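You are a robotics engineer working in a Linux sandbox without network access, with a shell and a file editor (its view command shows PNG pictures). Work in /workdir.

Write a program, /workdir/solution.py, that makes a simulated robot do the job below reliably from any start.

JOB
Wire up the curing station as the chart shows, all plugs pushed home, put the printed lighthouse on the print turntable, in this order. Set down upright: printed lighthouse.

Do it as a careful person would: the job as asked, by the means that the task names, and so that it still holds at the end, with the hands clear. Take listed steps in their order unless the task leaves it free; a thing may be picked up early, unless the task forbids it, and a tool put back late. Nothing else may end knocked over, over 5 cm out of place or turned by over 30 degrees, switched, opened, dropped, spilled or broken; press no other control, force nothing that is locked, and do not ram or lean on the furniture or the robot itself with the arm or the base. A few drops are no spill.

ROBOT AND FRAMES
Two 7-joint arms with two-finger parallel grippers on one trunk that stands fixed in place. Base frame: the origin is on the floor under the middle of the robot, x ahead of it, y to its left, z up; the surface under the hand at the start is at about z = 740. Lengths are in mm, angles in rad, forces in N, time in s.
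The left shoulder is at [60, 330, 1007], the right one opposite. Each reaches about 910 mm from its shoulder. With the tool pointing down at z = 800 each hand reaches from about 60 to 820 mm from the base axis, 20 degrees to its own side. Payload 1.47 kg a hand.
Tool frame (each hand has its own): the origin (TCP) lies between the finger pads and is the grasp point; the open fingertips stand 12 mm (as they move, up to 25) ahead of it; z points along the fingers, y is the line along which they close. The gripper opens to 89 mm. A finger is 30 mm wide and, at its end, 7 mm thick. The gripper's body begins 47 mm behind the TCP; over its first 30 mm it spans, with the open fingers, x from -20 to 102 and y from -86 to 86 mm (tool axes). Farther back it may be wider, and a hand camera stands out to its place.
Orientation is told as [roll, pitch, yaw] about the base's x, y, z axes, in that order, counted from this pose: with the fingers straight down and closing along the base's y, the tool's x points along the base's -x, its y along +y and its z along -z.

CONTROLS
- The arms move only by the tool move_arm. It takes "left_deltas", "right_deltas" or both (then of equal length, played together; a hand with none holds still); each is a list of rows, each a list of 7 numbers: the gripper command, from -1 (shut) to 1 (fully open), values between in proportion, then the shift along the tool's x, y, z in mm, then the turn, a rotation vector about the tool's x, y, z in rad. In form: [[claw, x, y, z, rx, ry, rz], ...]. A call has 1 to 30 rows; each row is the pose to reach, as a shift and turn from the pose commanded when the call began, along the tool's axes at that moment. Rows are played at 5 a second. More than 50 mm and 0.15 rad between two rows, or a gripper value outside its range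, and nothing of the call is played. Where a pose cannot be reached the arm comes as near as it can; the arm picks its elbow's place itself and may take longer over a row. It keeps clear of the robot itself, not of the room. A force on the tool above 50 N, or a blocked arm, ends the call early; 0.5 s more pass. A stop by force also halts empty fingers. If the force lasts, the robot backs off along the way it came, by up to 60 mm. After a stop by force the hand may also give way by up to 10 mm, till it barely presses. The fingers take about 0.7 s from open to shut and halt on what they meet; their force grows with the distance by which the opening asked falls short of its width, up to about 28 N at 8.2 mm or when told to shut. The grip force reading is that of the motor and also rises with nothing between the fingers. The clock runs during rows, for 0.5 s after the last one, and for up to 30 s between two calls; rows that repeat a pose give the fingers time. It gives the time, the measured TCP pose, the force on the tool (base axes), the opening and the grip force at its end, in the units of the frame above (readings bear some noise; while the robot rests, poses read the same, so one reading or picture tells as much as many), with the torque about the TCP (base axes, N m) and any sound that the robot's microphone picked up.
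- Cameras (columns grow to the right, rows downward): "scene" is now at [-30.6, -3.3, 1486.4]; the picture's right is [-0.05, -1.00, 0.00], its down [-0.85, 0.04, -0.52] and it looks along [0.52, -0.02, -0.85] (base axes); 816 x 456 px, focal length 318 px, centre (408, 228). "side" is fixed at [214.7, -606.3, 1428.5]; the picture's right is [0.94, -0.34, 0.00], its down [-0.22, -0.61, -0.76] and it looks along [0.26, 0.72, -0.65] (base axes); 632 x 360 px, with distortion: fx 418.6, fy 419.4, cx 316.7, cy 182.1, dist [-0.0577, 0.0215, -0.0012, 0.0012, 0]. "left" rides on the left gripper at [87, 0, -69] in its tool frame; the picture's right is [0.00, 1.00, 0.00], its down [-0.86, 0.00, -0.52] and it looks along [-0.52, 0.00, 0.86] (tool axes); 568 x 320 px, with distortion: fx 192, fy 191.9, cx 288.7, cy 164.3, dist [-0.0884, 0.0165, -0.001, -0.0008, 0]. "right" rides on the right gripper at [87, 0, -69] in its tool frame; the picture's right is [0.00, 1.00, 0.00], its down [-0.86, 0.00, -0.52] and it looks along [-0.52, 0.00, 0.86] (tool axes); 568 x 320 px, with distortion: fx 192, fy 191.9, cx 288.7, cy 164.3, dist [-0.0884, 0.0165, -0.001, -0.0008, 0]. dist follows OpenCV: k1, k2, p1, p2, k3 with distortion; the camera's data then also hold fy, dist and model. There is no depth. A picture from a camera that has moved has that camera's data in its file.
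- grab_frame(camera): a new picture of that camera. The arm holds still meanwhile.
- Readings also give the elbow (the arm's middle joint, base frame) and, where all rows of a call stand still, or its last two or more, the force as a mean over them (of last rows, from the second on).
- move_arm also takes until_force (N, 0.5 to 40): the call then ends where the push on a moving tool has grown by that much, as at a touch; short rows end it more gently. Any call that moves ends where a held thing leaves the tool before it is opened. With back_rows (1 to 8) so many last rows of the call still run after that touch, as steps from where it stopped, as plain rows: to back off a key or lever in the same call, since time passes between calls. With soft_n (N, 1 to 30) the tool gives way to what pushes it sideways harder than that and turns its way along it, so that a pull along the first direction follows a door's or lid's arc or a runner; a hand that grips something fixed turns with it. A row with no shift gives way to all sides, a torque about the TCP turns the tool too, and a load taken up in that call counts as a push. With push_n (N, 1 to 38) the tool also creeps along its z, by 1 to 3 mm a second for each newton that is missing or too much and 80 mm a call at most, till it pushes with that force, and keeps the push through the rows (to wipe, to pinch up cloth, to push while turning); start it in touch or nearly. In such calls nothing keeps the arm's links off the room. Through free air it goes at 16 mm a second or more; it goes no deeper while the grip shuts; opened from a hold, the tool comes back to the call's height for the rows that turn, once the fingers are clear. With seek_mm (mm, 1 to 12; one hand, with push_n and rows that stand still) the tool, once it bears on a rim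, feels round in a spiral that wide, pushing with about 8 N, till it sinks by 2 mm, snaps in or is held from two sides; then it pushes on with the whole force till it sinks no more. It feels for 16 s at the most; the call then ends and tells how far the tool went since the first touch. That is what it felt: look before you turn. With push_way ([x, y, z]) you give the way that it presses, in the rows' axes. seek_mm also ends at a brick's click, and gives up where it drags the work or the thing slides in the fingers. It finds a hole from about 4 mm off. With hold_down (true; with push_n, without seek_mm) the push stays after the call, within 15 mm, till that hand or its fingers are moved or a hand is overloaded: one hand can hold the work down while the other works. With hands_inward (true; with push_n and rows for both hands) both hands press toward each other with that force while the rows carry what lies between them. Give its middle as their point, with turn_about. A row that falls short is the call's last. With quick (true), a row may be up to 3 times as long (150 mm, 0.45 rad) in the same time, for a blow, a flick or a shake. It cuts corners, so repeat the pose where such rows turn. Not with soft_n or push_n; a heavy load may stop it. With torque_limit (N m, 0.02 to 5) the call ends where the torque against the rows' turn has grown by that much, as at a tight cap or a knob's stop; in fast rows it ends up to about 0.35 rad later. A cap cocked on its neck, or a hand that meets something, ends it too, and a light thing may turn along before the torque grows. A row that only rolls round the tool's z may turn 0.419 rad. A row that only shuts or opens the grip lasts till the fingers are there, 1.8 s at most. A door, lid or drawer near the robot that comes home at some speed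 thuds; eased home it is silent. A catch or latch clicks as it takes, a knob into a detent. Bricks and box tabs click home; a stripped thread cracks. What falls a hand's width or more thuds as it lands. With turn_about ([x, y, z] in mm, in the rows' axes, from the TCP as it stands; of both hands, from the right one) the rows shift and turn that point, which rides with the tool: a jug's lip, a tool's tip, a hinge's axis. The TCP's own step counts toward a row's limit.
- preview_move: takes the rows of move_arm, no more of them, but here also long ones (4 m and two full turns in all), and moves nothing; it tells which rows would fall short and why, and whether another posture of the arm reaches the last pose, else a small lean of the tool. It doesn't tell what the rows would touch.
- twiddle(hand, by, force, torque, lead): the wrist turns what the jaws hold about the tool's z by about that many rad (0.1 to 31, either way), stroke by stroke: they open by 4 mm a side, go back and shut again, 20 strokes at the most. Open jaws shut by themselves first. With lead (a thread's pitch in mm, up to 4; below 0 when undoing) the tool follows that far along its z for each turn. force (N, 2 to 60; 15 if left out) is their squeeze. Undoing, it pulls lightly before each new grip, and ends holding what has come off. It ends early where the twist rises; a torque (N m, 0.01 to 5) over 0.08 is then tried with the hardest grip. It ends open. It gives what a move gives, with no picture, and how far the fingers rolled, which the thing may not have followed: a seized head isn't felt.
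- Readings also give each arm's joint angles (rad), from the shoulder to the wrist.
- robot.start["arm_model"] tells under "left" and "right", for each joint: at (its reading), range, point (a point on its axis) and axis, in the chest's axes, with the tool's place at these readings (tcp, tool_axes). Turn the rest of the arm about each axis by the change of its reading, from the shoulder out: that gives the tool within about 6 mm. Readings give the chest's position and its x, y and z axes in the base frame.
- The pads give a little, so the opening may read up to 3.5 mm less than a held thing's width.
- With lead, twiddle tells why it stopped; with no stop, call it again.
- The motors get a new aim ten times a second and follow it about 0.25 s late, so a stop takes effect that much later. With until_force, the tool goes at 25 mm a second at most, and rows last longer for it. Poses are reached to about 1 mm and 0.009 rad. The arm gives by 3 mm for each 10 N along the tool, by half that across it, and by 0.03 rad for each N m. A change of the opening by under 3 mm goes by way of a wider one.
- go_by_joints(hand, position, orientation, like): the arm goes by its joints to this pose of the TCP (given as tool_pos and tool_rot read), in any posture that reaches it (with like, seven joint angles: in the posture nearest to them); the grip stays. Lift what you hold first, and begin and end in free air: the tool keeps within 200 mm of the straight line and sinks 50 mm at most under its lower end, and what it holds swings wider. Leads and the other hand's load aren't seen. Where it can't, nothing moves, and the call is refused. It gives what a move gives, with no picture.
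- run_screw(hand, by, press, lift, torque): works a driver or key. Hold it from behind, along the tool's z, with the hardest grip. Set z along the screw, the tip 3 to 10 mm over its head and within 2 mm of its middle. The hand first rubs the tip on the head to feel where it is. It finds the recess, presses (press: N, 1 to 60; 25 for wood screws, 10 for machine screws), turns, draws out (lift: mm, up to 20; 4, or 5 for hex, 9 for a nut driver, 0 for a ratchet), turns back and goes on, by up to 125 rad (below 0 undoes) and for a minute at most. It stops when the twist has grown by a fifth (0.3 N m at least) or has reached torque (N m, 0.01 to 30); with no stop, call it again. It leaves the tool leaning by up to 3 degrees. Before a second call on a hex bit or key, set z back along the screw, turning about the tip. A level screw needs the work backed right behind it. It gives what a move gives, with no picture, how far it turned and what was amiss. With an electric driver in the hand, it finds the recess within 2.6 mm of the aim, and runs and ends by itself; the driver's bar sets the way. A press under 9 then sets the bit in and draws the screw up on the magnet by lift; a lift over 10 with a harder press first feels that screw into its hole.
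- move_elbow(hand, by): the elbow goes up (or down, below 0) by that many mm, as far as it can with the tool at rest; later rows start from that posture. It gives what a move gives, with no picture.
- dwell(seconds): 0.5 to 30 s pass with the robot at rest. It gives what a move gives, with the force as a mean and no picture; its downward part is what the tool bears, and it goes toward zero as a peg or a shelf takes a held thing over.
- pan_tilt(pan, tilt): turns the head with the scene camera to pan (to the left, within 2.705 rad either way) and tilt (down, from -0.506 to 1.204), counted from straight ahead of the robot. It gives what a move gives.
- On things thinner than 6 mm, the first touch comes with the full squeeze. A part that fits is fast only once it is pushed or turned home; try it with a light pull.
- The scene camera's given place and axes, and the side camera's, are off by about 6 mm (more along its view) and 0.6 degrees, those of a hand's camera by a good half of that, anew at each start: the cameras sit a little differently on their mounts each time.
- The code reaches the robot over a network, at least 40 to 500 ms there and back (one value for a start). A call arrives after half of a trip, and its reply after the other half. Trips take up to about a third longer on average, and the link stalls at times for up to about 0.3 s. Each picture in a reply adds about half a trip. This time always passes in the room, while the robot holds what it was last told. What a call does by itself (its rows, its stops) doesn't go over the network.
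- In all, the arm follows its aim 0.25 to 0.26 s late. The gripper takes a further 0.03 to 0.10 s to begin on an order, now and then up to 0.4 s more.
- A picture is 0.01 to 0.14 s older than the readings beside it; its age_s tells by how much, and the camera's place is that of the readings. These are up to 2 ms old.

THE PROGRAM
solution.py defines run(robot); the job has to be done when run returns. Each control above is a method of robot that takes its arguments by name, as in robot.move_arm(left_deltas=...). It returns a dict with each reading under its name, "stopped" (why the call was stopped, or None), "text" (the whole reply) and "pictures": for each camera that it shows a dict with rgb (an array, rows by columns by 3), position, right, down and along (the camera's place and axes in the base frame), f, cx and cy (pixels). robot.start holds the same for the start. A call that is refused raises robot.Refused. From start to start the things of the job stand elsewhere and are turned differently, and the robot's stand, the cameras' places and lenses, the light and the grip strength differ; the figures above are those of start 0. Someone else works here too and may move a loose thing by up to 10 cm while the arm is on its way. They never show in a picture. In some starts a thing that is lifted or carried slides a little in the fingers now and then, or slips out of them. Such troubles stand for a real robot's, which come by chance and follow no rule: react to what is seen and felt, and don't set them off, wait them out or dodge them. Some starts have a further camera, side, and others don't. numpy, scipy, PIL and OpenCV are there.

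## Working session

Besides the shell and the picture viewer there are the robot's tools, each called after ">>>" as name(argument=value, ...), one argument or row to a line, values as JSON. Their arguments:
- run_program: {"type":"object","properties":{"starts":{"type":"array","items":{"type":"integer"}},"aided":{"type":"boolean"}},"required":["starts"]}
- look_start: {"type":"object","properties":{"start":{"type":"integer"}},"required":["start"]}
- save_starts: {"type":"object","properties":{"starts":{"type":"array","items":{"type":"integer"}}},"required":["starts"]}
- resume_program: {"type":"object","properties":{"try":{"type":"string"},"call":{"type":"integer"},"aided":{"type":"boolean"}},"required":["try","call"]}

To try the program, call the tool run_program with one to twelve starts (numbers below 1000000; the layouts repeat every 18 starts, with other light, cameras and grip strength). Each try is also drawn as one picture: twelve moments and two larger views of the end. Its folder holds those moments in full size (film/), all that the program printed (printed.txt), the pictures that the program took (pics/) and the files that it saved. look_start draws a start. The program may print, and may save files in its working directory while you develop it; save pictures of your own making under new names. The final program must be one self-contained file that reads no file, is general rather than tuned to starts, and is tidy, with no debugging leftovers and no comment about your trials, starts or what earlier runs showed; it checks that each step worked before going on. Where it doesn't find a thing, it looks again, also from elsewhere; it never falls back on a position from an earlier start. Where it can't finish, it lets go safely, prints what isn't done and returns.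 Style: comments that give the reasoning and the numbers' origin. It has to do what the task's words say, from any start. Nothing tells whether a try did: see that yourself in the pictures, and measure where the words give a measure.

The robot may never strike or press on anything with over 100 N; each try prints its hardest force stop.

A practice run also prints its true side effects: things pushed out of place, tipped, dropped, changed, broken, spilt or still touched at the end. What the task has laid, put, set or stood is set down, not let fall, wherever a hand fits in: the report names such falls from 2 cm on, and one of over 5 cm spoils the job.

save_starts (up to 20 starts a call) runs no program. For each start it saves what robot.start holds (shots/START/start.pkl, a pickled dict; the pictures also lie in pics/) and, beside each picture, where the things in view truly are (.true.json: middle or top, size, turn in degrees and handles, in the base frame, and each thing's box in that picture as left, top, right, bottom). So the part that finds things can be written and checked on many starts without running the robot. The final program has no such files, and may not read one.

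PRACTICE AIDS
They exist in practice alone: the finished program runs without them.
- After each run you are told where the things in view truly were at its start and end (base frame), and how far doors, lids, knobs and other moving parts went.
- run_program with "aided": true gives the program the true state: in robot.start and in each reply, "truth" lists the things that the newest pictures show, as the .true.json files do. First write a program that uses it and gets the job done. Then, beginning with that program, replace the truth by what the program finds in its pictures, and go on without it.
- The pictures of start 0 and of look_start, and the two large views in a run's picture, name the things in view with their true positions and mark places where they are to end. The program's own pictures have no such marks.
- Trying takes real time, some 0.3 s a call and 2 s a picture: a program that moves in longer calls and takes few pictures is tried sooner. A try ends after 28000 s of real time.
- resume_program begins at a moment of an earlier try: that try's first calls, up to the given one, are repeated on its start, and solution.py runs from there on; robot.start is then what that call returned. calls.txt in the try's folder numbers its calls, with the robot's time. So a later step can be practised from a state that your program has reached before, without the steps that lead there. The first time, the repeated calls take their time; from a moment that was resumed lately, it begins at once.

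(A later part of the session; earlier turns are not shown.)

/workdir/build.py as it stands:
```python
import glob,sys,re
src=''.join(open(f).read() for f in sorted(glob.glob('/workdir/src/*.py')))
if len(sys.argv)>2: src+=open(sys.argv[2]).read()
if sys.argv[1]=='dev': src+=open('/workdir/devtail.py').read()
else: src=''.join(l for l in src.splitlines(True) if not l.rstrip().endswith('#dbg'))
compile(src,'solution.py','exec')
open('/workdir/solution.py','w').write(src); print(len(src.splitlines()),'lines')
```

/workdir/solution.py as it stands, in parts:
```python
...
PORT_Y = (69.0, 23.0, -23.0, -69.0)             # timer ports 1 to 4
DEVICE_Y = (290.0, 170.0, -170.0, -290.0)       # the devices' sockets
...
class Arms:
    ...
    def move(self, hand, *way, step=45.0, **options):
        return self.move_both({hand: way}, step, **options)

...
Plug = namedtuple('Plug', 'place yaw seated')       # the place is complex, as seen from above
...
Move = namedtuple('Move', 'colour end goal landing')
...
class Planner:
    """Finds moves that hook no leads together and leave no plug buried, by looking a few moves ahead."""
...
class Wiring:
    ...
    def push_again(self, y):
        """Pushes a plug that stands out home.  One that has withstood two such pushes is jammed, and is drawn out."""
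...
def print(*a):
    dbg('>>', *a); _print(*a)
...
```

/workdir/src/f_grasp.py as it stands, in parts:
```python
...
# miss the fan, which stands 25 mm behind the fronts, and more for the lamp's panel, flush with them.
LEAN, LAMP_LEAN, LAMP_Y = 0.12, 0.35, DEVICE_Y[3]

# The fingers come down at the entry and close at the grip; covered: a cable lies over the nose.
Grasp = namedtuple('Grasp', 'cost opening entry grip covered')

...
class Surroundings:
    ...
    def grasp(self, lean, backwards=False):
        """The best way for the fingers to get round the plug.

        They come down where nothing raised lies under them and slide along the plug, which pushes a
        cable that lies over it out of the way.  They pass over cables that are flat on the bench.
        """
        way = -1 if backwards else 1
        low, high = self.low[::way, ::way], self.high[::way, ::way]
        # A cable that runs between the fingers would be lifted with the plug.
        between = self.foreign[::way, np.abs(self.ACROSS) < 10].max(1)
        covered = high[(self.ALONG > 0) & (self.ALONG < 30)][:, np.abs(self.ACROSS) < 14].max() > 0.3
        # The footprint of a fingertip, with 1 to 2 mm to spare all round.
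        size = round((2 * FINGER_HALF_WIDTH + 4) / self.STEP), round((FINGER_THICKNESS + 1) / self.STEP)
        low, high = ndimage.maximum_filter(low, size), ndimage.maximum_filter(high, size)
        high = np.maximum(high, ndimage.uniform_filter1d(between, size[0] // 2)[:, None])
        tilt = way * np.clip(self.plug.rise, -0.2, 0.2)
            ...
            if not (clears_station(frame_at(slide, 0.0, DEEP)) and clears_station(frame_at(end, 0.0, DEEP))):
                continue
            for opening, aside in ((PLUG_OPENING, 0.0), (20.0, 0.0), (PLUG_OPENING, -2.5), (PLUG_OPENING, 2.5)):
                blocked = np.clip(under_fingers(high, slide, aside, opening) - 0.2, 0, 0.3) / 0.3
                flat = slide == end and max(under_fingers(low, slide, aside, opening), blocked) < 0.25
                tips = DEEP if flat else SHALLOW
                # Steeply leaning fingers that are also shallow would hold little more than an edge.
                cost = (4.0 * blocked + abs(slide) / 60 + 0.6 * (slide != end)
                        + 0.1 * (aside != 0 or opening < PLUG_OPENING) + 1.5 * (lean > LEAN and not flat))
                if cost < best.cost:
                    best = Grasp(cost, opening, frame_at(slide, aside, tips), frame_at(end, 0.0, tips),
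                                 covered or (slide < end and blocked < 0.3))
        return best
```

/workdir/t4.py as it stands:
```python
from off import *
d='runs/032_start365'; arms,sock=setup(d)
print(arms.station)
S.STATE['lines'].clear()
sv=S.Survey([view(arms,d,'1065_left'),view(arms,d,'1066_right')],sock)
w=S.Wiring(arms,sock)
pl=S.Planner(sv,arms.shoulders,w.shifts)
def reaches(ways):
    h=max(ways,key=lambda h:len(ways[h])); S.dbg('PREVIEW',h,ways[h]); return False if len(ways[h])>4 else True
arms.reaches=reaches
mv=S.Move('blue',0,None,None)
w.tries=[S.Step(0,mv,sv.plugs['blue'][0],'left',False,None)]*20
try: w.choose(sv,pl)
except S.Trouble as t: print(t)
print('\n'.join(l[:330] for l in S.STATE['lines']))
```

>>> run_program(
  starts=[7,351,360,365,368,344],
  aided=true,
)

```text
start 7: the program ran to its end; ended at 989 s after 474 calls; force stops 0; side effects: none; picture: runs/034_start7/film.png
truly, at the start (base frame, mm): red lead middle [362.0, 139.0, 744.0]; red plug middle [473.0, 92.0, 747.0], turned -129.0 degrees; red plug middle [431.0, 40.0, 747.0], turned -129.0 degrees; green lead middle [286.0, -257.0, 743.0]; green plug middle [391.0, -198.0, 747.0], turned -76.0 degrees; green plug middle [407.0, -262.0, 747.0], turned -76.0 degrees; blue lead middle [353.0, 124.0, 745.0]; blue plug middle [434.0, 211.0, 747.0], turned -59.0 degrees; blue plug middle [470.0, 158.0, 748.0], turned -58.0 degrees; yellow lead middle [346.0, -32.0, 743.0]; yellow plug middle [460.0, -72.0, 747.0], turned -126.0 degrees; yellow plug middle [421.0, -126.0, 747.0], turned -126.0 degrees; printed lighthouse middle [415.0, 328.0, 770.0], turned 93.0 degrees; print turntable top [576.0, -205.0, 816.0], turned -90.0 degrees; red tape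 gun middle [462.0, 449.0, 769.0], turned 10.0 degrees; enamel pot middle [278.0, 430.0, 761.0], turned -90.0 degrees
truly, at the end (base frame, mm): red lead middle [416.0, 144.0, 757.0]; red plug middle [519.0, 255.0, 776.0], turned -90.0 degrees; red plug middle [519.0, 34.0, 776.0], turned -90.0 degrees; green lead middle [413.0, -110.0, 756.0]; green plug middle [519.0, -12.0, 776.0], turned -90.0 degrees; green plug middle [519.0, -205.0, 776.0], turned -90.0 degrees; blue lead middle [413.0, 36.0, 755.0]; blue plug middle [518.0, 135.0, 775.0], turned -90.0 degrees; blue plug middle [518.0, -58.0, 776.0], turned -90.0 degrees; yellow lead middle [417.0, -213.0, 758.0]; yellow plug middle [519.0, -104.0, 776.0], turned -90.0 degrees; yellow plug middle [519.0, -325.0, 776.0], turned -90.0 degrees; printed lighthouse middle [577.0, -204.0, 846.0], turned 17.0 degrees; print turntable top [576.0, -205.0, 816.0], turned -90.0 degrees; short mould wall middle [319.0, -495.0, 773.0], turned -90.0 degrees; short mould wall middle [365.0, -495.0, 773.0], turned -90.0 degrees
RIGGED -23.0 19.8
Trying anew: stopped in row 6 (left hand): the held thing left the tool; the commanded pose is now the measured one.
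RIGGED -170.0 15.0
The green plug is held by its edges.
RIGGED 170.0 19.6
Done: all plugs are home, and the lighthouse stands on the turntable.
cpu 53 s, wall 39:31 +1863

start 351: the program ran to its end; ended at 971 s after 535 calls; force stops 0; side effects: none; picture: runs/034_start351/film.png
truly, at the start (base frame, mm): red lead middle [259.0, 121.0, 743.0]; red plug middle [373.0, 161.0, 747.0], turned -86.0 degrees; red plug middle [377.0, 95.0, 747.0], turned -86.0 degrees; green lead middle [294.0, -128.0, 743.0]; green plug middle [413.0, -106.0, 747.0], turned -96.0 degrees; green plug middle [406.0, -172.0, 747.0], turned -96.0 degrees; blue lead middle [329.0, 296.0, 743.0]; blue plug middle [449.0, 284.0, 747.0], turned -112.0 degrees; blue plug middle [424.0, 222.0, 747.0], turned -112.0 degrees; yellow lead middle [309.0, -35.0, 743.0]; yellow plug middle [405.0, 38.0, 747.0], turned -68.0 degrees; yellow plug middle [429.0, -23.0, 747.0], turned -68.0 degrees; printed lighthouse middle [369.0, 384.0, 770.0], turned -177.0 degrees; print turntable top [576.0, -105.0, 816.0], turned -90.0 degrees; enamel pot middle [278.0, 530.0, 761.0], turned -90.0 degrees
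truly, at the end (base frame, mm): red lead middle [416.0, 246.0, 757.0]; red plug middle [518.0, 355.0, 775.0], turned -90.0 degrees; red plug middle [519.0, 134.0, 776.0], turned -90.0 degrees; green lead middle [413.0, -9.0, 758.0]; green plug middle [519.0, 88.0, 776.0], turned -90.0 degrees; green plug middle [518.0, -105.0, 777.0], turned -90.0 degrees; blue lead middle [413.0, 138.0, 757.0]; blue plug middle [519.0, 235.0, 776.0], turned -90.0 degrees; blue plug middle [519.0, 42.0, 776.0], turned -90.0 degrees; yellow lead middle [417.0, -113.0, 756.0]; yellow plug middle [519.0, -4.0, 776.0], turned -90.0 degrees; yellow plug middle [519.0, -225.0, 776.0], turned -90.0 degrees; printed lighthouse middle [576.0, -104.0, 846.0], turned 154.0 degrees; print turntable top [576.0, -105.0, 816.0], turned -90.0 degrees; short mould wall middle [319.0, -395.0, 773.0], turned -90.0 degrees; short mould wall middle [365.0, -395.0, 773.0], turned -90.0 degrees
RIGGED 23.0 19.5
RIGGED -170.0 19.6
The green plug is held by its edges.
RIGGED 170.0 14.8
Pushing the blue plug home again.
Pushing the yellow plug home again.
Done: all plugs are home, and the lighthouse stands on the turntable.
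cpu 51 s, wall 40:03 +1783

start 360: the program ran to its end; ended at 706 s after 379 calls; force stops 0; side effects: none; picture: runs/034_start360/film.png
truly, at the start (base frame, mm): red lead middle [275.0, -8.0, 742.0]; red plug middle [391.0, 28.0, 747.0], turned -89.0 degrees; red plug middle [392.0, -38.0, 747.0], turned -89.0 degrees; green lead middle [388.0, -211.0, 743.0]; green plug middle [490.0, -146.0, 747.0], turned -74.0 degrees; green plug middle [509.0, -210.0, 747.0], turned -74.0 degrees; blue lead middle [364.0, 203.0, 743.0]; blue plug middle [465.0, 269.0, 747.0], turned -72.0 degrees; blue plug middle [485.0, 206.0, 747.0], turned -72.0 degrees; yellow lead middle [415.0, -64.0, 745.0]; yellow plug middle [529.0, -29.0, 747.0], turned -89.0 degrees; yellow plug middle [531.0, -95.0, 747.0], turned -89.0 degrees; printed lighthouse middle [326.0, 312.0, 770.0], turned -150.0 degrees; print turntable top [626.0, -155.0, 816.0], turned -90.0 degrees; short mould wall middle [415.0, -445.0, 773.0], turned -90.0 degrees; long mould wall middle [461.0, -445.0, 773.0], turned -90.0 degrees
truly, at the end (base frame, mm): red lead middle [466.0, 192.0, 758.0]; red plug middle [569.0, 305.0, 776.0], turned -90.0 degrees; red plug middle [569.0, 84.0, 776.0], turned -90.0 degrees; green lead middle [463.0, -55.0, 756.0]; green plug middle [569.0, 38.0, 776.0], turned -90.0 degrees; green plug middle [569.0, -155.0, 776.0], turned -90.0 degrees; blue lead middle [463.0, 90.0, 755.0]; blue plug middle [569.0, 185.0, 776.0], turned -90.0 degrees; blue plug middle [569.0, -8.0, 776.0], turned -90.0 degrees; yellow lead middle [467.0, -167.0, 756.0]; yellow plug middle [569.0, -54.0, 776.0], turned -90.0 degrees; yellow plug middle [569.0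, -275.0, 776.0], turned -90.0 degrees; printed lighthouse middle [626.0, -154.0, 846.0], turned 161.0 degrees; print turntable top [626.0, -155.0, 816.0], turned -90.0 degrees; short mould wall middle [369.0, -445.0, 773.0], turned -90.0 degrees; short mould wall middle [415.0, -445.0, 773.0], turned -90.0 degrees
Done: all plugs are home, and the lighthouse stands on the turntable.
cpu 40 s, wall 40:01 +1053

start 365: the program ran to its end; ended at 716 s after 374 calls; force stops 0; side effects: none; picture: runs/034_start365/film.png
truly, at the start (base frame, mm): red lead middle [329.0, 71.0, 744.0]; red plug middle [448.0, 81.0, 747.0], turned -100.0 degrees; red plug middle [438.0, 16.0, 747.0], turned -102.0 degrees; green lead middle [325.0, -259.0, 743.0]; green plug middle [426.0, -193.0, 747.0], turned -73.0 degrees; green plug middle [445.0, -256.0, 747.0], turned -73.0 degrees; blue lead middle [418.0, 84.0, 743.0]; blue plug middle [539.0, 91.0, 747.0], turned -103.0 degrees; blue plug middle [523.0, 26.0, 747.0], turned -103.0 degrees; yellow lead middle [344.0, -65.0, 743.0]; yellow plug middle [464.0, -69.0, 747.0], turned -108.0 degrees; yellow plug middle [444.0, -132.0, 747.0], turned -108.0 degrees; printed lighthouse middle [521.0, 274.0, 770.0], turned 170.0 degrees; print turntable top [626.0, -205.0, 816.0], turned -90.0 degrees; short mould wall middle [415.0, -495.0, 773.0], turned -90.0 degrees; long mould wall middle [461.0, -495.0, 773.0], turned -90.0 degrees
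truly, at the end (base frame, mm): red lead middle [467.0, 146.0, 758.0]; red plug middle [569.0, 34.0, 776.0], turned 151.0 degrees; red plug middle [569.0, 255.0, 776.0], turned 90.0 degrees; green lead middle [463.0, -106.0, 757.0]; green plug middle [569.0, -12.0, 776.0], turned -90.0 degrees; green plug middle [569.0, -205.0, 776.0], turned -90.0 degrees; blue lead middle [463.0, 36.0, 756.0]; blue plug middle [569.0, 135.0, 776.0], turned -90.0 degrees; blue plug middle [569.0, -58.0, 776.0], turned -90.0 degrees; yellow lead middle [467.0, -213.0, 757.0]; yellow plug middle [569.0, -104.0, 776.0], turned -90.0 degrees; yellow plug middle [569.0, -325.0, 776.0], turned -90.0 degrees; printed lighthouse middle [626.0, -204.0, 846.0], turned 49.0 degrees; print turntable top [626.0, -205.0, 816.0], turned -90.0 degrees; enamel pot middle [328.0, 430.0, 761.0], turned -90.0 degrees; short mould wall middle [369.0, -495.0, 773.0], turned -90.0 degrees
Done: all plugs are home, and the lighthouse stands on the turntable.
cpu 43 s, wall 39:31 +1307

start 368: the program ran to its end; ended at 748 s after 384 calls; force stops 0; side effects: none; picture: runs/034_start368/film.png
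truly, at the start (base frame, mm): red lead middle [322.0, 57.0, 743.0]; red plug middle [437.0, 20.0, 747.0], turned -123.0 degrees; red plug middle [401.0, -35.0, 747.0], turned -123.0 degrees; green lead middle [326.0, -337.0, 743.0]; green plug middle [413.0, -254.0, 747.0], turned -62.0 degrees; green plug middle [444.0, -312.0, 747.0], turned -62.0 degrees; blue lead middle [274.0, 123.0, 744.0]; blue plug middle [389.0, 162.0, 747.0], turned -88.0 degrees; blue plug middle [392.0, 96.0, 747.0], turned -87.0 degrees; yellow lead middle [309.0, -131.0, 743.0]; yellow plug middle [429.0, -119.0, 747.0], turned -100.0 degrees; yellow plug middle [418.0, -184.0, 747.0], turned -100.0 degrees; printed lighthouse middle [298.0, 253.0, 770.0], turned 28.0 degrees; print turntable top [576.0, -255.0, 816.0], turned -90.0 degrees; long mould wall middle [411.0, -545.0, 773.0], turned -90.0 degrees; short mould wall middle [365.0, -545.0, 773.0], turned -90.0 degrees
truly, at the end (base frame, mm): red lead middle [417.0, 96.0, 757.0]; red plug middle [519.0, 205.0, 776.0], turned -90.0 degrees; red plug middle [519.0, -16.0, 776.0], turned -90.0 degrees; green lead middle [413.0, -157.0, 757.0]; green plug middle [519.0, -62.0, 776.0], turned -89.0 degrees; green plug middle [519.0, -255.0, 776.0], turned -90.0 degrees; blue lead middle [413.0, -13.0, 757.0]; blue plug middle [519.0, 85.0, 776.0], turned -90.0 degrees; blue plug middle [519.0, -108.0, 775.0], turned -90.0 degrees; yellow lead middle [417.0, -263.0, 758.0]; yellow plug middle [519.0, -154.0, 776.0], turned -90.0 degrees; yellow plug middle [519.0, -375.0, 776.0], turned -90.0 degrees; printed lighthouse middle [577.0, -252.0, 846.0], turned 28.0 degrees; print turntable top [576.0, -255.0, 816.0], turned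 -90.0 degrees; enamel pot middle [278.0, 380.0, 761.0], turned -90.0 degrees; enamel pot middle [273.0, 460.0, 761.0], turned -90.0 degrees
Pushing the blue plug home again.
Done: all plugs are home, and the lighthouse stands on the turntable.
cpu 46 s, wall 39:31 +1409

start 344: the program ran to its end; ended at 806 s after 360 calls; force stops 0; side effects: none; picture: runs/034_start344/film.png
truly, at the start (base frame, mm): red lead middle [469.0, 67.0, 743.0]; red plug middle [580.0, 114.0, 747.0], turned -83.0 degrees; red plug middle [588.0, 49.0, 747.0], turned -83.0 degrees; green lead middle [463.0, -260.0, 743.0]; green plug middle [569.0, -202.0, 747.0], turned -72.0 degrees; green plug middle [583.0, -266.0, 747.0], turned -78.0 degrees; blue lead middle [395.0, 233.0, 743.0]; blue plug middle [511.0, 199.0, 747.0], turned -122.0 degrees; blue plug middle [476.0, 143.0, 747.0], turned -122.0 degrees; yellow lead middle [509.0, -167.0, 743.0]; yellow plug middle [604.0, -94.0, 747.0], turned -67.0 degrees; yellow plug middle [629.0, -155.0, 747.0], turned -67.0 degrees; printed lighthouse middle [571.0, 321.0, 770.0], turned 19.0 degrees; print turntable top [725.0, -205.0, 816.0], turned -90.0 degrees; enamel pot middle [428.0, 430.0, 761.0], turned -90.0 degrees; enamel pot middle [423.0, 510.0, 761.0], turned -90.0 degrees
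truly, at the end (base frame, mm): red lead middle [567.0, 143.0, 757.0]; red plug middle [669.0, 255.0, 776.0], turned -90.0 degrees; red plug middle [669.0, 34.0, 776.0], turned -90.0 degrees; green lead middle [563.0, -109.0, 757.0]; green plug middle [669.0, -12.0, 776.0], turned -90.0 degrees; green plug middle [669.0, -205.0, 776.0], turned -90.0 degrees; blue lead middle [563.0, 37.0, 757.0]; blue plug middle [669.0, 135.0, 776.0], turned -90.0 degrees; blue plug middle [669.0, -58.0, 776.0], turned -90.0 degrees; yellow lead middle [567.0, -213.0, 758.0]; yellow plug middle [669.0, -104.0, 776.0], turned -90.0 degrees; yellow plug middle [669.0, -325.0, 776.0], turned -90.0 degrees; printed lighthouse middle [728.0, -206.0, 846.0], turned 11.0 degrees; print turntable top [725.0, -205.0, 816.0], turned -90.0 degrees; enamel pot middle [428.0, 430.0, 761.0], turned -90.0 degrees; enamel pot middle [423.0, 510.0, 761.0], turned -90.0 degrees
Done: all plugs are home, and the lighthouse stands on the turntable.
cpu 46 s, wall 39:32 +1111
```

```bash
cd /workdir; for d in runs/034_*; do echo == $d; grep -E "READYING|UNWIND|PARK|preview \{|out of reach" $d/dbg.txt | cut -c1-170 | sed -E 's/row [0-9, ]+\(/(/' | uniq -c | head -14; done; grep -B7 "Trying anew: stopped" runs/034_start7/dbg.txt | cut -c1-200
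```

```text
== runs/034_start344
      1    preview {'right hand would fall short': '(row 3: joint 1 at its end (1 is at the shoulder); short by 50.0 mm and 0.087 rad;
      1    READYING right [2.094, -0.632, -1.518, 2.126, -0.7, 1.162, -2.227]
      1    preview {'right hand would fall short': '(row 8: the arm is stretched; short by 6.0 mm and 0.017 rad; another posture of the arm reaches the last pose
== runs/034_start351
      2    preview {'left hand would fall short': '(row 11: the arm is stretched; short by 23.0 mm and 0.017 rad; another posture of the arm reaches the last pose)'}
      1    UNWIND left [-1.157, 0.553, 1.47, 2.169, -0.651, 1.0, -2.464]
      2    preview {'right hand would fall short': '(row 5: the arm would meet the other arm; short by 82.0 mm and 0.279 rad; another posture of the arm reaches the last
      2    preview {'right hand would fall short': '(row 5: the arm would meet the other arm; short by 5.0 mm and 0.0 rad; another posture of the arm reache
      2    preview {'right hand would fall short': '(row 6: the arm would meet the other arm; short by 62.0 mm and 0.279 rad; another posture of the arm reaches th
      2    preview {'right hand would fall short': '(row 5: the arm would meet the other arm; short by 44.0 mm and 0
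== runs/034_start360
      1    UNWIND right [2.873, 0.353, -2.648, 2.517, 0.208, 0.951, -3.061]
      1    READYING left [3.061, -1.141, -1.616, 1.662, -1.22, 1.599, -0.56]
      2    preview {'right hand would fall short': '(row 5: the arm would meet the other arm; short by 23.0 mm and 0.035 rad; another posture of the arm rea
      2    preview {'right hand would fall short': '(row 5: the arm would meet the other arm; short by 13.0 mm and 0.017 rad; another posture of the arm reaches
      2    preview {'right hand would fall short': '(row 5: joint 7 at its end (1 is at the shoulder); short by 57.0 mm and 0.279 rad; another posture of the arm r
      2    preview {'right hand would fall short': '(row 6: joint 7 at its end (1 is at the shoulder); short by 38.0 mm and 0.175 rad; another posture of the arm r
      2    preview {'right hand would fall short': '(row 5: the arm would meet the other arm; short by 50.0 mm and 0.052 rad; another posture of the
      2    preview {'right hand would fall short': '(row 5: the arm would meet the other arm; short by 57.0 mm and 0.087 rad; another posture of the
      2    preview {'right hand would fall short': '(row 8: the arm would meet the other arm; short by 43.0 mm and 0.14 rad; another posture of the arm reaches t
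== runs/034_start365
      1    preview {'right hand would fall short': '(row 11: joint 1 at its end (1 is at the shoulder); short by 13.0 mm an
      1    preview {'right hand would fall short': '(row 11: joint 1 at its end (1 is at the shoulder); short by 13
      1    READYING right [2.974, -0.696, -2.044, 1.759, -0.848, 1.108, -1.693]
      2    preview {'right hand would fall short': '(row 6: the arm is stretched; short by 39.0 mm and 0.017 rad; another posture of the arm reaches the last p
== runs/034_start368
      1    READYING right [3.06, -0.585, -1.946, 1.955, -0.784, 1.019, -1.717]
== runs/034_start7
      1    UNWIND left [-2.079, 1.161, 2.426, 2.334, -0.667, 1.796, -2.585]
      2    preview {'right hand would fall short': '(row 5: the arm is stretched; short by 29.0 mm and 0.017 rad; another posture of the arm reaches the last pose)
      1    preview {'right hand would fall short': '(row 27: joint 7 at its end (1 is at the shoulder); short by 49.0 mm and 0.0 rad; another posture of the arm reaches th
     #91 t241 l to (-60.0 -23.0 56.5 y0 r7) -> (-58.9 -22.4 56.7 y0 r7) F [0.1, 0.4, 0.2] gap 19.8   
>> RIGGED -23.0 19.8
     #92 PIC left
   in hand (5.4 0.0 -21.5 y0 r-7) slip (-2.3 0.4 0.0 y0 r0) 0.85
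      TRUE b(2.9 -0.1 -21.0 y-2 r-6)
     #93 t243 l to (-34.7 -23.4 56.5 y-0 r7) -> (-36.2 -23.6 55.7 y0 r7) F [-0.5, 0.3, 0.5] gap 19.8 {'until_force': 8.0}  
     #94 t245 l to (-10.7 -23.4 56.5 y-0 r7) -> (-29.3 -24.5 55.9 y-0 r7) F [0.9, -0.4, -0.1] gap 0.0 {'until_force': 15.0} stopped in row 6 (left hand): the held thing left the tool; the commanded p 
>> Trying anew: stopped in row 6 (left hand): the held thing left the tool; the commanded pose is now the measured one.
```

```bash
cd /workdir && rm -rf old/src_034 && cp -r src old/src_034 && python3 - <<'E'
def sub(f,a,b):
    s=open(f).read(); assert s.count(a)==1,(f,a,s.count(a)); open(f,'w').write(s.replace(a,b))
f='src/f_grasp.py'
sub(f,'''LEAN, LAMP_LEAN, LAMP_Y = 0.12, 0.35, DEVICE_Y[3]
''','''LEAN, LAMP_LEAN, LAMP_Y = 0.12, 0.35, DEVICE_Y[3]
# A hand that takes a plug backwards may have its camera towards the boxes; this lean lifts it 13 mm over them.
BACKWARD_LEAN = -0.2
''')
sub(f,'''        way = -1 if backwards else 1
''','''        way, lean = (-1, BACKWARD_LEAN) if backwards else (1, lean)
''')
sub(f,'1.5 * (lean > LEAN and not flat)','1.5 * (abs(lean) > LEAN and not flat)')
E
cat > e6.py <<'E'

# experiment: second ends are first laid askew near the boxes; at the end two plugs are drawn out as if jammed
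_whole = run
def run(robot):
    rng = np.random.default_rng(int(abs(robot.start['left_tool_pos'][0]) * 10))
    choose, moves, check = Wiring.choose, Planner.moves, Wiring.check_seats
    done, drawn = set(), []
    def rigged(W, survey, planner):
        Wiring.ROUNDS = 44
        for colour, lay in planner.start.lays.items():
            if len(lay.loose) == 1 and colour not in done and len(done) < 3:
                done.add(colour); end = lay.loose[0]; at = lay.plugs[1 - end].place.imag
                side = 1 if at > 0 else -1
                spots = [Plug(complex(rng.uniform(-95, -55), np.clip(at + (1 - 2 * end) * rng.uniform(50, 170), -290, 290)), -side * rng.uniform(1.0, 1.7), False) for _ in range(4)]
                Planner.moves = lambda p, l, c, e: ([Move(c, e, s, None) for s in spots] if (c, e) == (colour, end) else [])
                Planner.DEPTH = 1
                try:
                    step = choose(W, survey, planner); print('RIGGED', colour, np.round(step.move.goal.place), round(np.degrees(step.move.goal.yaw)), step.hand, step.backwards); return step
                except Trouble as t: print('no rig', t)
                finally: Planner.moves = moves; Planner.DEPTH = 3
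        return choose(W, survey, planner)
    def checked(W):
        if not drawn:
            y = rng.choice(PORT_Y + (-290.0,)); drawn.append(y); W.pushes[y] = 2; W.push_again(y); return False
        return check(W)
    Wiring.choose, Wiring.check_seats = rigged, checked
    Wiring.ROUNDS = 36
    _whole(robot)
E
python3 build.py final && awk 'length>120' solution.py; python3 build.py dev e6.py; python3 t4.py | cut -c1-200 | sed -n 9,16p
```

```text
1989 lines
2126 linesTraceback (most recent call last):
  File "/workdir/t4.py", line 13, in <module>
    try: w.choose(sv,pl)
         ~~~~~~~~^^^^^^^
  File "S", line 1463, in choose
  File "S", line 988, in ready_for
KeyError: 'right_joint angles'
```

>>> run_program(
  starts=[1,4,6,9,12,16],
  aided=true,
)

```text
start 1: the program ran to its end; ended at 1040 s after 538 calls; force stops 0; side effects: none; picture: runs/035_start1/film.png
truly, at the start (base frame, mm): red lead middle [423.0, 17.0, 744.0]; red plug middle [514.0, 78.0, 747.0], turned -57.0 degrees; red plug middle [549.0, 23.0, 747.0], turned -57.0 degrees; green lead middle [379.0, -183.0, 743.0]; green plug middle [500.0, -179.0, 747.0], turned -104.0 degrees; green plug middle [484.0, -243.0, 747.0], turned -104.0 degrees; blue lead middle [287.0, 150.0, 743.0]; blue plug middle [397.0, 198.0, 747.0], turned -82.0 degrees; blue plug middle [406.0, 133.0, 747.0], turned -82.0 degrees; yellow lead middle [364.0, -1.0, 743.0]; yellow plug middle [483.0, -20.0, 747.0], turned -115.0 degrees; yellow plug middle [455.0, -80.0, 747.0], turned -115.0 degrees; printed lighthouse middle [501.0, 272.0, 770.0], turned -73.0 degrees; print turntable top [626.0, -205.0, 816.0], turned -90.0 degrees; short mould wall middle [415.0, -495.0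, 773.0], turned -90.0 degrees; long mould wall middle [461.0, -495.0, 773.0], turned -90.0 degrees
truly, at the end (base frame, mm): red lead middle [491.0, 147.0, 757.0]; red plug middle [569.0, 34.0, 776.0], turned -90.0 degrees; red plug middle [569.0, 255.0, 776.0], turned 153.0 degrees; green lead middle [463.0, -107.0, 756.0]; green plug middle [569.0, -12.0, 776.0], turned -90.0 degrees; green plug middle [569.0, -205.0, 776.0], turned -90.0 degrees; blue lead middle [462.0, 40.0, 758.0]; blue plug middle [569.0, 135.0, 776.0], turned -90.0 degrees; blue plug middle [569.0, -58.0, 776.0], turned -90.0 degrees; yellow lead middle [467.0, -215.0, 758.0]; yellow plug middle [569.0, -104.0, 776.0], turned -90.0 degrees; yellow plug middle [569.0, -325.0, 777.0], turned -90.0 degrees; printed lighthouse middle [627.0, -205.0, 846.0], turned 166.0 degrees; print turntable top [626.0, -205.0, 816.0], turned -90.0 degrees; enamel pot middle [328.0, 430.0, 761.0], turned -90.0 degrees; short mould wall middle [369.0, -495.0, 773.0], turned -90.0 degrees
RIGGED red (-77+138j) -62 right False
RIGGED green (-80-105j) -79 right False
RIGGED blue (-95+81j) -76 right False
Pushing the yellow plug home again.
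Drawing the jammed yellow plug out.
Done: all plugs are home, and the lighthouse stands on the turntable.
cpu 73 s, wall 15:05 +2005

start 4: the program ran to its end; ended at 1193 s after 592 calls; force stops 0; side effects: none; picture: runs/035_start4/film.png
truly, at the start (base frame, mm): red lead middle [311.0, 103.0, 743.0]; red plug middle [430.0, 80.0, 747.0], turned -117.0 degrees; red plug middle [400.0, 21.0, 747.0], turned -117.0 degrees; green lead middle [346.0, -203.0, 743.0]; green plug middle [449.0, -141.0, 747.0], turned -75.0 degrees; green plug middle [466.0, -205.0, 747.0], turned -75.0 degrees; blue lead middle [388.0, 303.0, 743.0]; blue plug middle [503.0, 267.0, 747.0], turned -123.0 degrees; blue plug middle [467.0, 212.0, 747.0], turned -123.0 degrees; yellow lead middle [348.0, 6.0, 743.0]; yellow plug middle [469.0, -21.0, 747.0], turned -126.0 degrees; yellow plug middle [430.0, -74.0, 747.0], turned -126.0 degrees; printed lighthouse middle [380.0, 169.0, 770.0], turned -149.0 degrees; print turntable top [576.0, -155.0, 816.0], turned -90.0 degrees; long mould wall middle [457.0, -445.0, 773.0], turned -90.0 degrees; long mould wall middle [411.0, -445.0, 773.0], turned -90.0 degrees
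truly, at the end (base frame, mm): red lead middle [418.0, 193.0, 756.0]; red plug middle [518.0, 305.0, 777.0], turned -90.0 degrees; red plug middle [519.0, 84.0, 776.0], turned -90.0 degrees; green lead middle [413.0, -57.0, 757.0]; green plug middle [519.0, 38.0, 776.0], turned -90.0 degrees; green plug middle [519.0, -155.0, 776.0], turned -90.0 degrees; blue lead middle [413.0, 88.0, 757.0]; blue plug middle [519.0, 185.0, 776.0], turned -90.0 degrees; blue plug middle [519.0, -8.0, 776.0], turned -90.0 degrees; yellow lead middle [418.0, -156.0, 761.0]; yellow plug middle [519.0, -275.0, 776.0], turned 90.0 degrees; yellow plug middle [519.0, -54.0, 776.0], turned 90.0 degrees; printed lighthouse middle [577.0, -153.0, 846.0], turned -117.0 degrees; print turntable top [576.0, -155.0, 816.0], turned -90.0 degrees; short mould wall middle [319.0, -445.0, 773.0], turned -90.0 degrees; short mould wall middle [365.0, -445.0, 773.0], turned -90.0 degrees
RIGGED red (-92+141j) -69 right False
RIGGED blue (-79+35j) 62 left False
RIGGED green (-89-108j) 92 left False
Pushing the red plug home again.
Drawing the jammed blue plug out.
Done: all plugs are home, and the lighthouse stands on the turntable.
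cpu 66 s, wall 15:04 +2089

start 6: the program ran to its end; ended at 900 s after 500 calls; force stops 0; side effects: none; picture: runs/035_start6/film.png
truly, at the start (base frame, mm): red lead middle [464.0, 31.0, 748.0]; red plug middle [584.0, 8.0, 747.0], turned -120.0 degrees; red plug middle [550.0, -49.0, 747.0], turned -120.0 degrees; green lead middle [381.0, -331.0, 743.0]; green plug middle [488.0, -274.0, 747.0], turned -78.0 degrees; green plug middle [502.0, -339.0, 747.0], turned -78.0 degrees; blue lead middle [365.0, 49.0, 743.0]; blue plug middle [483.0, 76.0, 747.0], turned -93.0 degrees; blue plug middle [479.0, 10.0, 747.0], turned -93.0 degrees; yellow lead middle [411.0, -106.0, 743.0]; yellow plug middle [531.0, -97.0, 747.0], turned -101.0 degrees; yellow plug middle [518.0, -161.0, 747.0], turned -101.0 degrees; printed lighthouse middle [462.0, 244.0, 770.0], turned -30.0 degrees; print turntable top [676.0, -255.0, 816.0], turned -90.0 degrees
truly, at the end (base frame, mm): red lead middle [516.0, 91.0, 759.0]; red plug middle [619.0, 205.0, 776.0], turned -90.0 degrees; red plug middle [619.0, -16.0, 776.0], turned -90.0 degrees; green lead middle [513.0, -161.0, 756.0]; green plug middle [619.0, -62.0, 776.0], turned -90.0 degrees; green plug middle [619.0, -255.0, 776.0], turned -90.0 degrees; blue lead middle [513.0, -14.0, 757.0]; blue plug middle [619.0, 85.0, 776.0], turned -90.0 degrees; blue plug middle [619.0, -108.0, 776.0], turned -90.0 degrees; yellow lead middle [517.0, -263.0, 758.0]; yellow plug middle [619.0, -154.0, 776.0], turned -90.0 degrees; yellow plug middle [619.0, -375.0, 776.0], turned -90.0 degrees; printed lighthouse middle [676.0, -255.0, 846.0], turned -81.0 degrees; print turntable top [676.0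, -255.0, 816.0], turned -90.0 degrees; enamel pot middle [378.0, 380.0, 761.0], turned -90.0 degrees; enamel pot middle [373.0, 460.0, 761.0], turned -90.0 degrees
RIGGED green (-94-99j) 76 left False
no rig no plug can be taken as things are seen from here
RIGGED blue (-93+124j) 89 left False
Drawing the jammed green plug out.
Trying anew: an arm fell short of its goal.
Done: all plugs are home, and the lighthouse stands on the turntable.
cpu 64 s, wall 15:33 +1321

start 9: the program ran to its end; ended at 1004 s after 514 calls; force stops 0; side effects: none; picture: runs/035_start9/film.png
truly, at the start (base frame, mm): red lead middle [259.0, 121.0, 743.0]; red plug middle [373.0, 161.0, 747.0], turned -86.0 degrees; red plug middle [377.0, 95.0, 747.0], turned -86.0 degrees; green lead middle [294.0, -128.0, 743.0]; green plug middle [413.0, -106.0, 747.0], turned -96.0 degrees; green plug middle [406.0, -172.0, 747.0], turned -96.0 degrees; blue lead middle [329.0, 296.0, 743.0]; blue plug middle [449.0, 284.0, 747.0], turned -112.0 degrees; blue plug middle [424.0, 222.0, 747.0], turned -112.0 degrees; yellow lead middle [309.0, -35.0, 743.0]; yellow plug middle [405.0, 38.0, 747.0], turned -68.0 degrees; yellow plug middle [429.0, -23.0, 747.0], turned -68.0 degrees; printed lighthouse middle [369.0, 384.0, 770.0], turned -177.0 degrees; print turntable top [576.0, -105.0, 816.0], turned -90.0 degrees; red tape gun middle [462.0, 549.0, 769.0], turned 10.0 degrees; enamel pot middle [278.0, 530.0, 761.0], turned -90.0 degrees
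truly, at the end (base frame, mm): red lead middle [416.0, 245.0, 758.0]; red plug middle [519.0, 355.0, 776.0], turned -90.0 degrees; red plug middle [518.0, 134.0, 777.0], turned -90.0 degrees; green lead middle [413.0, -6.0, 757.0]; green plug middle [519.0, 88.0, 776.0], turned -90.0 degrees; green plug middle [519.0, -105.0, 776.0], turned -90.0 degrees; blue lead middle [413.0, 138.0, 757.0]; blue plug middle [519.0, 235.0, 776.0], turned -90.0 degrees; blue plug middle [519.0, 42.0, 776.0], turned -90.0 degrees; yellow lead middle [417.0, -116.0, 756.0]; yellow plug middle [519.0, -4.0, 776.0], turned -90.0 degrees; yellow plug middle [519.0, -225.0, 776.0], turned -90.0 degrees; printed lighthouse middle [578.0, -103.0, 846.0], turned -177.0 degrees; print turntable top [576.0, -105.0, 816.0], turned -90.0 degrees; short mould wall middle [319.0, -395.0, 773.0], turned -90.0 degrees; short mould wall middle [365.0, -395.0, 773.0], turned -90.0 degrees
RIGGED green (-84-134j) -65 right False
Trying anew: the fingers did not close on the green plug alone.
RIGGED yellow (-94-155j) 66 left False
RIGGED blue (-82+132j) 60 left False
Drawing the jammed red plug out.
Done: all plugs are home, and the lighthouse stands on the turntable.
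cpu 61 s, wall 15:03 +1792

start 12: the program ran to its end; ended at 971 s after 523 calls; force stops 0; side effects: none; picture: runs/035_start12/film.png
truly, at the start (base frame, mm): red lead middle [416.0, 139.0, 744.0]; red plug middle [522.0, 195.0, 747.0], turned -75.0 degrees; red plug middle [537.0, 132.0, 747.0], turned -79.0 degrees; green lead middle [471.0, -97.0, 743.0]; green plug middle [591.0, -107.0, 747.0], turned -111.0 degrees; green plug middle [568.0, -169.0, 747.0], turned -111.0 degrees; blue lead middle [304.0, 246.0, 741.0]; blue plug middle [424.0, 261.0, 747.0], turned -99.0 degrees; blue plug middle [413.0, 196.0, 747.0], turned -99.0 degrees; yellow lead middle [432.0, 67.0, 744.0]; yellow plug middle [552.0, 75.0, 747.0], turned -100.0 degrees; yellow plug middle [539.0, 10.0, 747.0], turned -102.0 degrees; printed lighthouse middle [480.0, 423.0, 770.0], turned 152.0 degrees; print turntable top [675.0, -55.0, 816.0], turned -90.0 degrees; enamel pot middle [378.0, 580.0, 761.0], turned -90.0 degrees; red tape gun middle [562.0, 599.0, 769.0], turned 10.0 degrees
truly, at the end (base frame, mm): red lead middle [517.0, 292.0, 758.0]; red plug middle [619.0, 405.0, 776.0], turned -90.0 degrees; red plug middle [618.0, 184.0, 777.0], turned -90.0 degrees; green lead middle [512.0, 41.0, 758.0]; green plug middle [619.0, 138.0, 776.0], turned -90.0 degrees; green plug middle [619.0, -55.0, 776.0], turned -90.0 degrees; blue lead middle [513.0, 187.0, 756.0]; blue plug middle [619.0, 285.0, 776.0], turned -90.0 degrees; blue plug middle [619.0, 92.0, 776.0], turned -90.0 degrees; yellow lead middle [517.0, -66.0, 759.0]; yellow plug middle [619.0, -175.0, 776.0], turned 90.0 degrees; yellow plug middle [618.0, 46.0, 775.0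], turned 90.0 degrees; printed lighthouse middle [676.0, -52.0, 846.0], turned 152.0 degrees; print turntable top [675.0, -55.0, 816.0], turned -90.0 degrees; short mould wall middle [419.0, -345.0, 773.0], turned -90.0 degrees; short mould wall middle [465.0, -345.0, 773.0], turned -90.0 degrees
RIGGED yellow (-88-148j) 69 left False
RIGGED blue (-93+52j) 87 left False
no rig no plug can be taken as things are seen from here
Drawing the jammed green plug out.
Done: all plugs are home, and the lighthouse stands on the turntable.
cpu 64 s, wall 15:34 +1370

start 16: the program ran to its end; ended at 978 s after 574 calls; force stops 0; side effects: none; picture: runs/035_start16/film.png
truly, at the start (base frame, mm): red lead middle [494.0, 86.0, 744.0]; red plug middle [619.0, 89.0, 747.0], turned -104.0 degrees; red plug middle [594.0, 26.0, 747.0], turned -101.0 degrees; green lead middle [508.0, -291.0, 743.0]; green plug middle [627.0, -275.0, 747.0], turned -98.0 degrees; green plug middle [618.0, -340.0, 747.0], turned -98.0 degrees; blue lead middle [482.0, 124.0, 744.0]; blue plug middle [573.0, 202.0, 747.0], turned -65.0 degrees; blue plug middle [602.0, 143.0, 747.0], turned -67.0 degrees; yellow lead middle [459.0, -109.0, 743.0]; yellow plug middle [579.0, -116.0, 747.0], turned -109.0 degrees; yellow plug middle [558.0, -178.0, 747.0], turned -109.0 degrees; printed lighthouse middle [610.0, 309.0, 770.0], turned -7.0 degrees; print turntable top [726.0, -205.0, 816.0], turned -90.0 degrees; enamel pot middle [428.0, 430.0, 761.0], turned -90.0 degrees; red tape gun middle [612.0, 449.0, 769.0], turned 10.0 degrees
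truly, at the end (base frame, mm): red lead middle [567.0, 146.0, 756.0]; red plug middle [669.0, 255.0, 776.0], turned -90.0 degrees; red plug middle [669.0, 34.0, 776.0], turned -89.0 degrees; green lead middle [563.0, -108.0, 758.0]; green plug middle [668.0, -12.0, 777.0], turned -90.0 degrees; green plug middle [669.0, -205.0, 776.0], turned -90.0 degrees; blue lead middle [563.0, 37.0, 756.0]; blue plug middle [669.0, 135.0, 776.0], turned -90.0 degrees; blue plug middle [669.0, -58.0, 776.0], turned -90.0 degrees; yellow lead middle [567.0, -213.0, 756.0]; yellow plug middle [669.0, -104.0, 776.0], turned -90.0 degrees; yellow plug middle [669.0, -325.0, 776.0], turned -90.0 degrees; printed lighthouse middle [725.0, -207.0, 846.0], turned -89.0 degrees; print turntable top [726.0, -205.0, 816.0], turned -90.0 degrees; enamel pot middle [428.0, 430.0, 761.0], turned -90.0 degrees; enamel pot middle [423.0, 510.0, 761.0], turned -90.0 degrees
Pushing the blue plug home again.
RIGGED blue (-83+31j) 60 left False
RIGGED red (-95+150j) -70 right False
no rig no plug can be taken as things are seen from here
Drawing the jammed green plug out.
Pushing the red plug home again.
Pushing the blue plug home again.
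Done: all plugs are home, and the lighthouse stands on the turntable.
cpu 49 s, wall 15:05 +1409
```

```bash
cd /workdir && ls runs | tail -20 && grep -l BACKWARDS runs/03*/dbg.txt; wc -l src/*.py
```

```text
032_start365
032_start366
032_start367
032_start368
032_start369
032_start370
032_start371
033_start7
034_start344
034_start351
034_start360
034_start365
034_start368
034_start7
035_start1
035_start12
035_start16
035_start4
035_start6
035_start9
   105 src/a_head.py
   107 src/b_view.py
   131 src/c_station.py
   108 src/d_shapes.py
    94 src/e_bench.py
   210 src/e_survey.py
   125 src/f_grasp.py
   213 src/g_arms.py
   203 src/h_plan.py
   464 src/i_job.py
   258 src/j_tower.py
  2018 total
```

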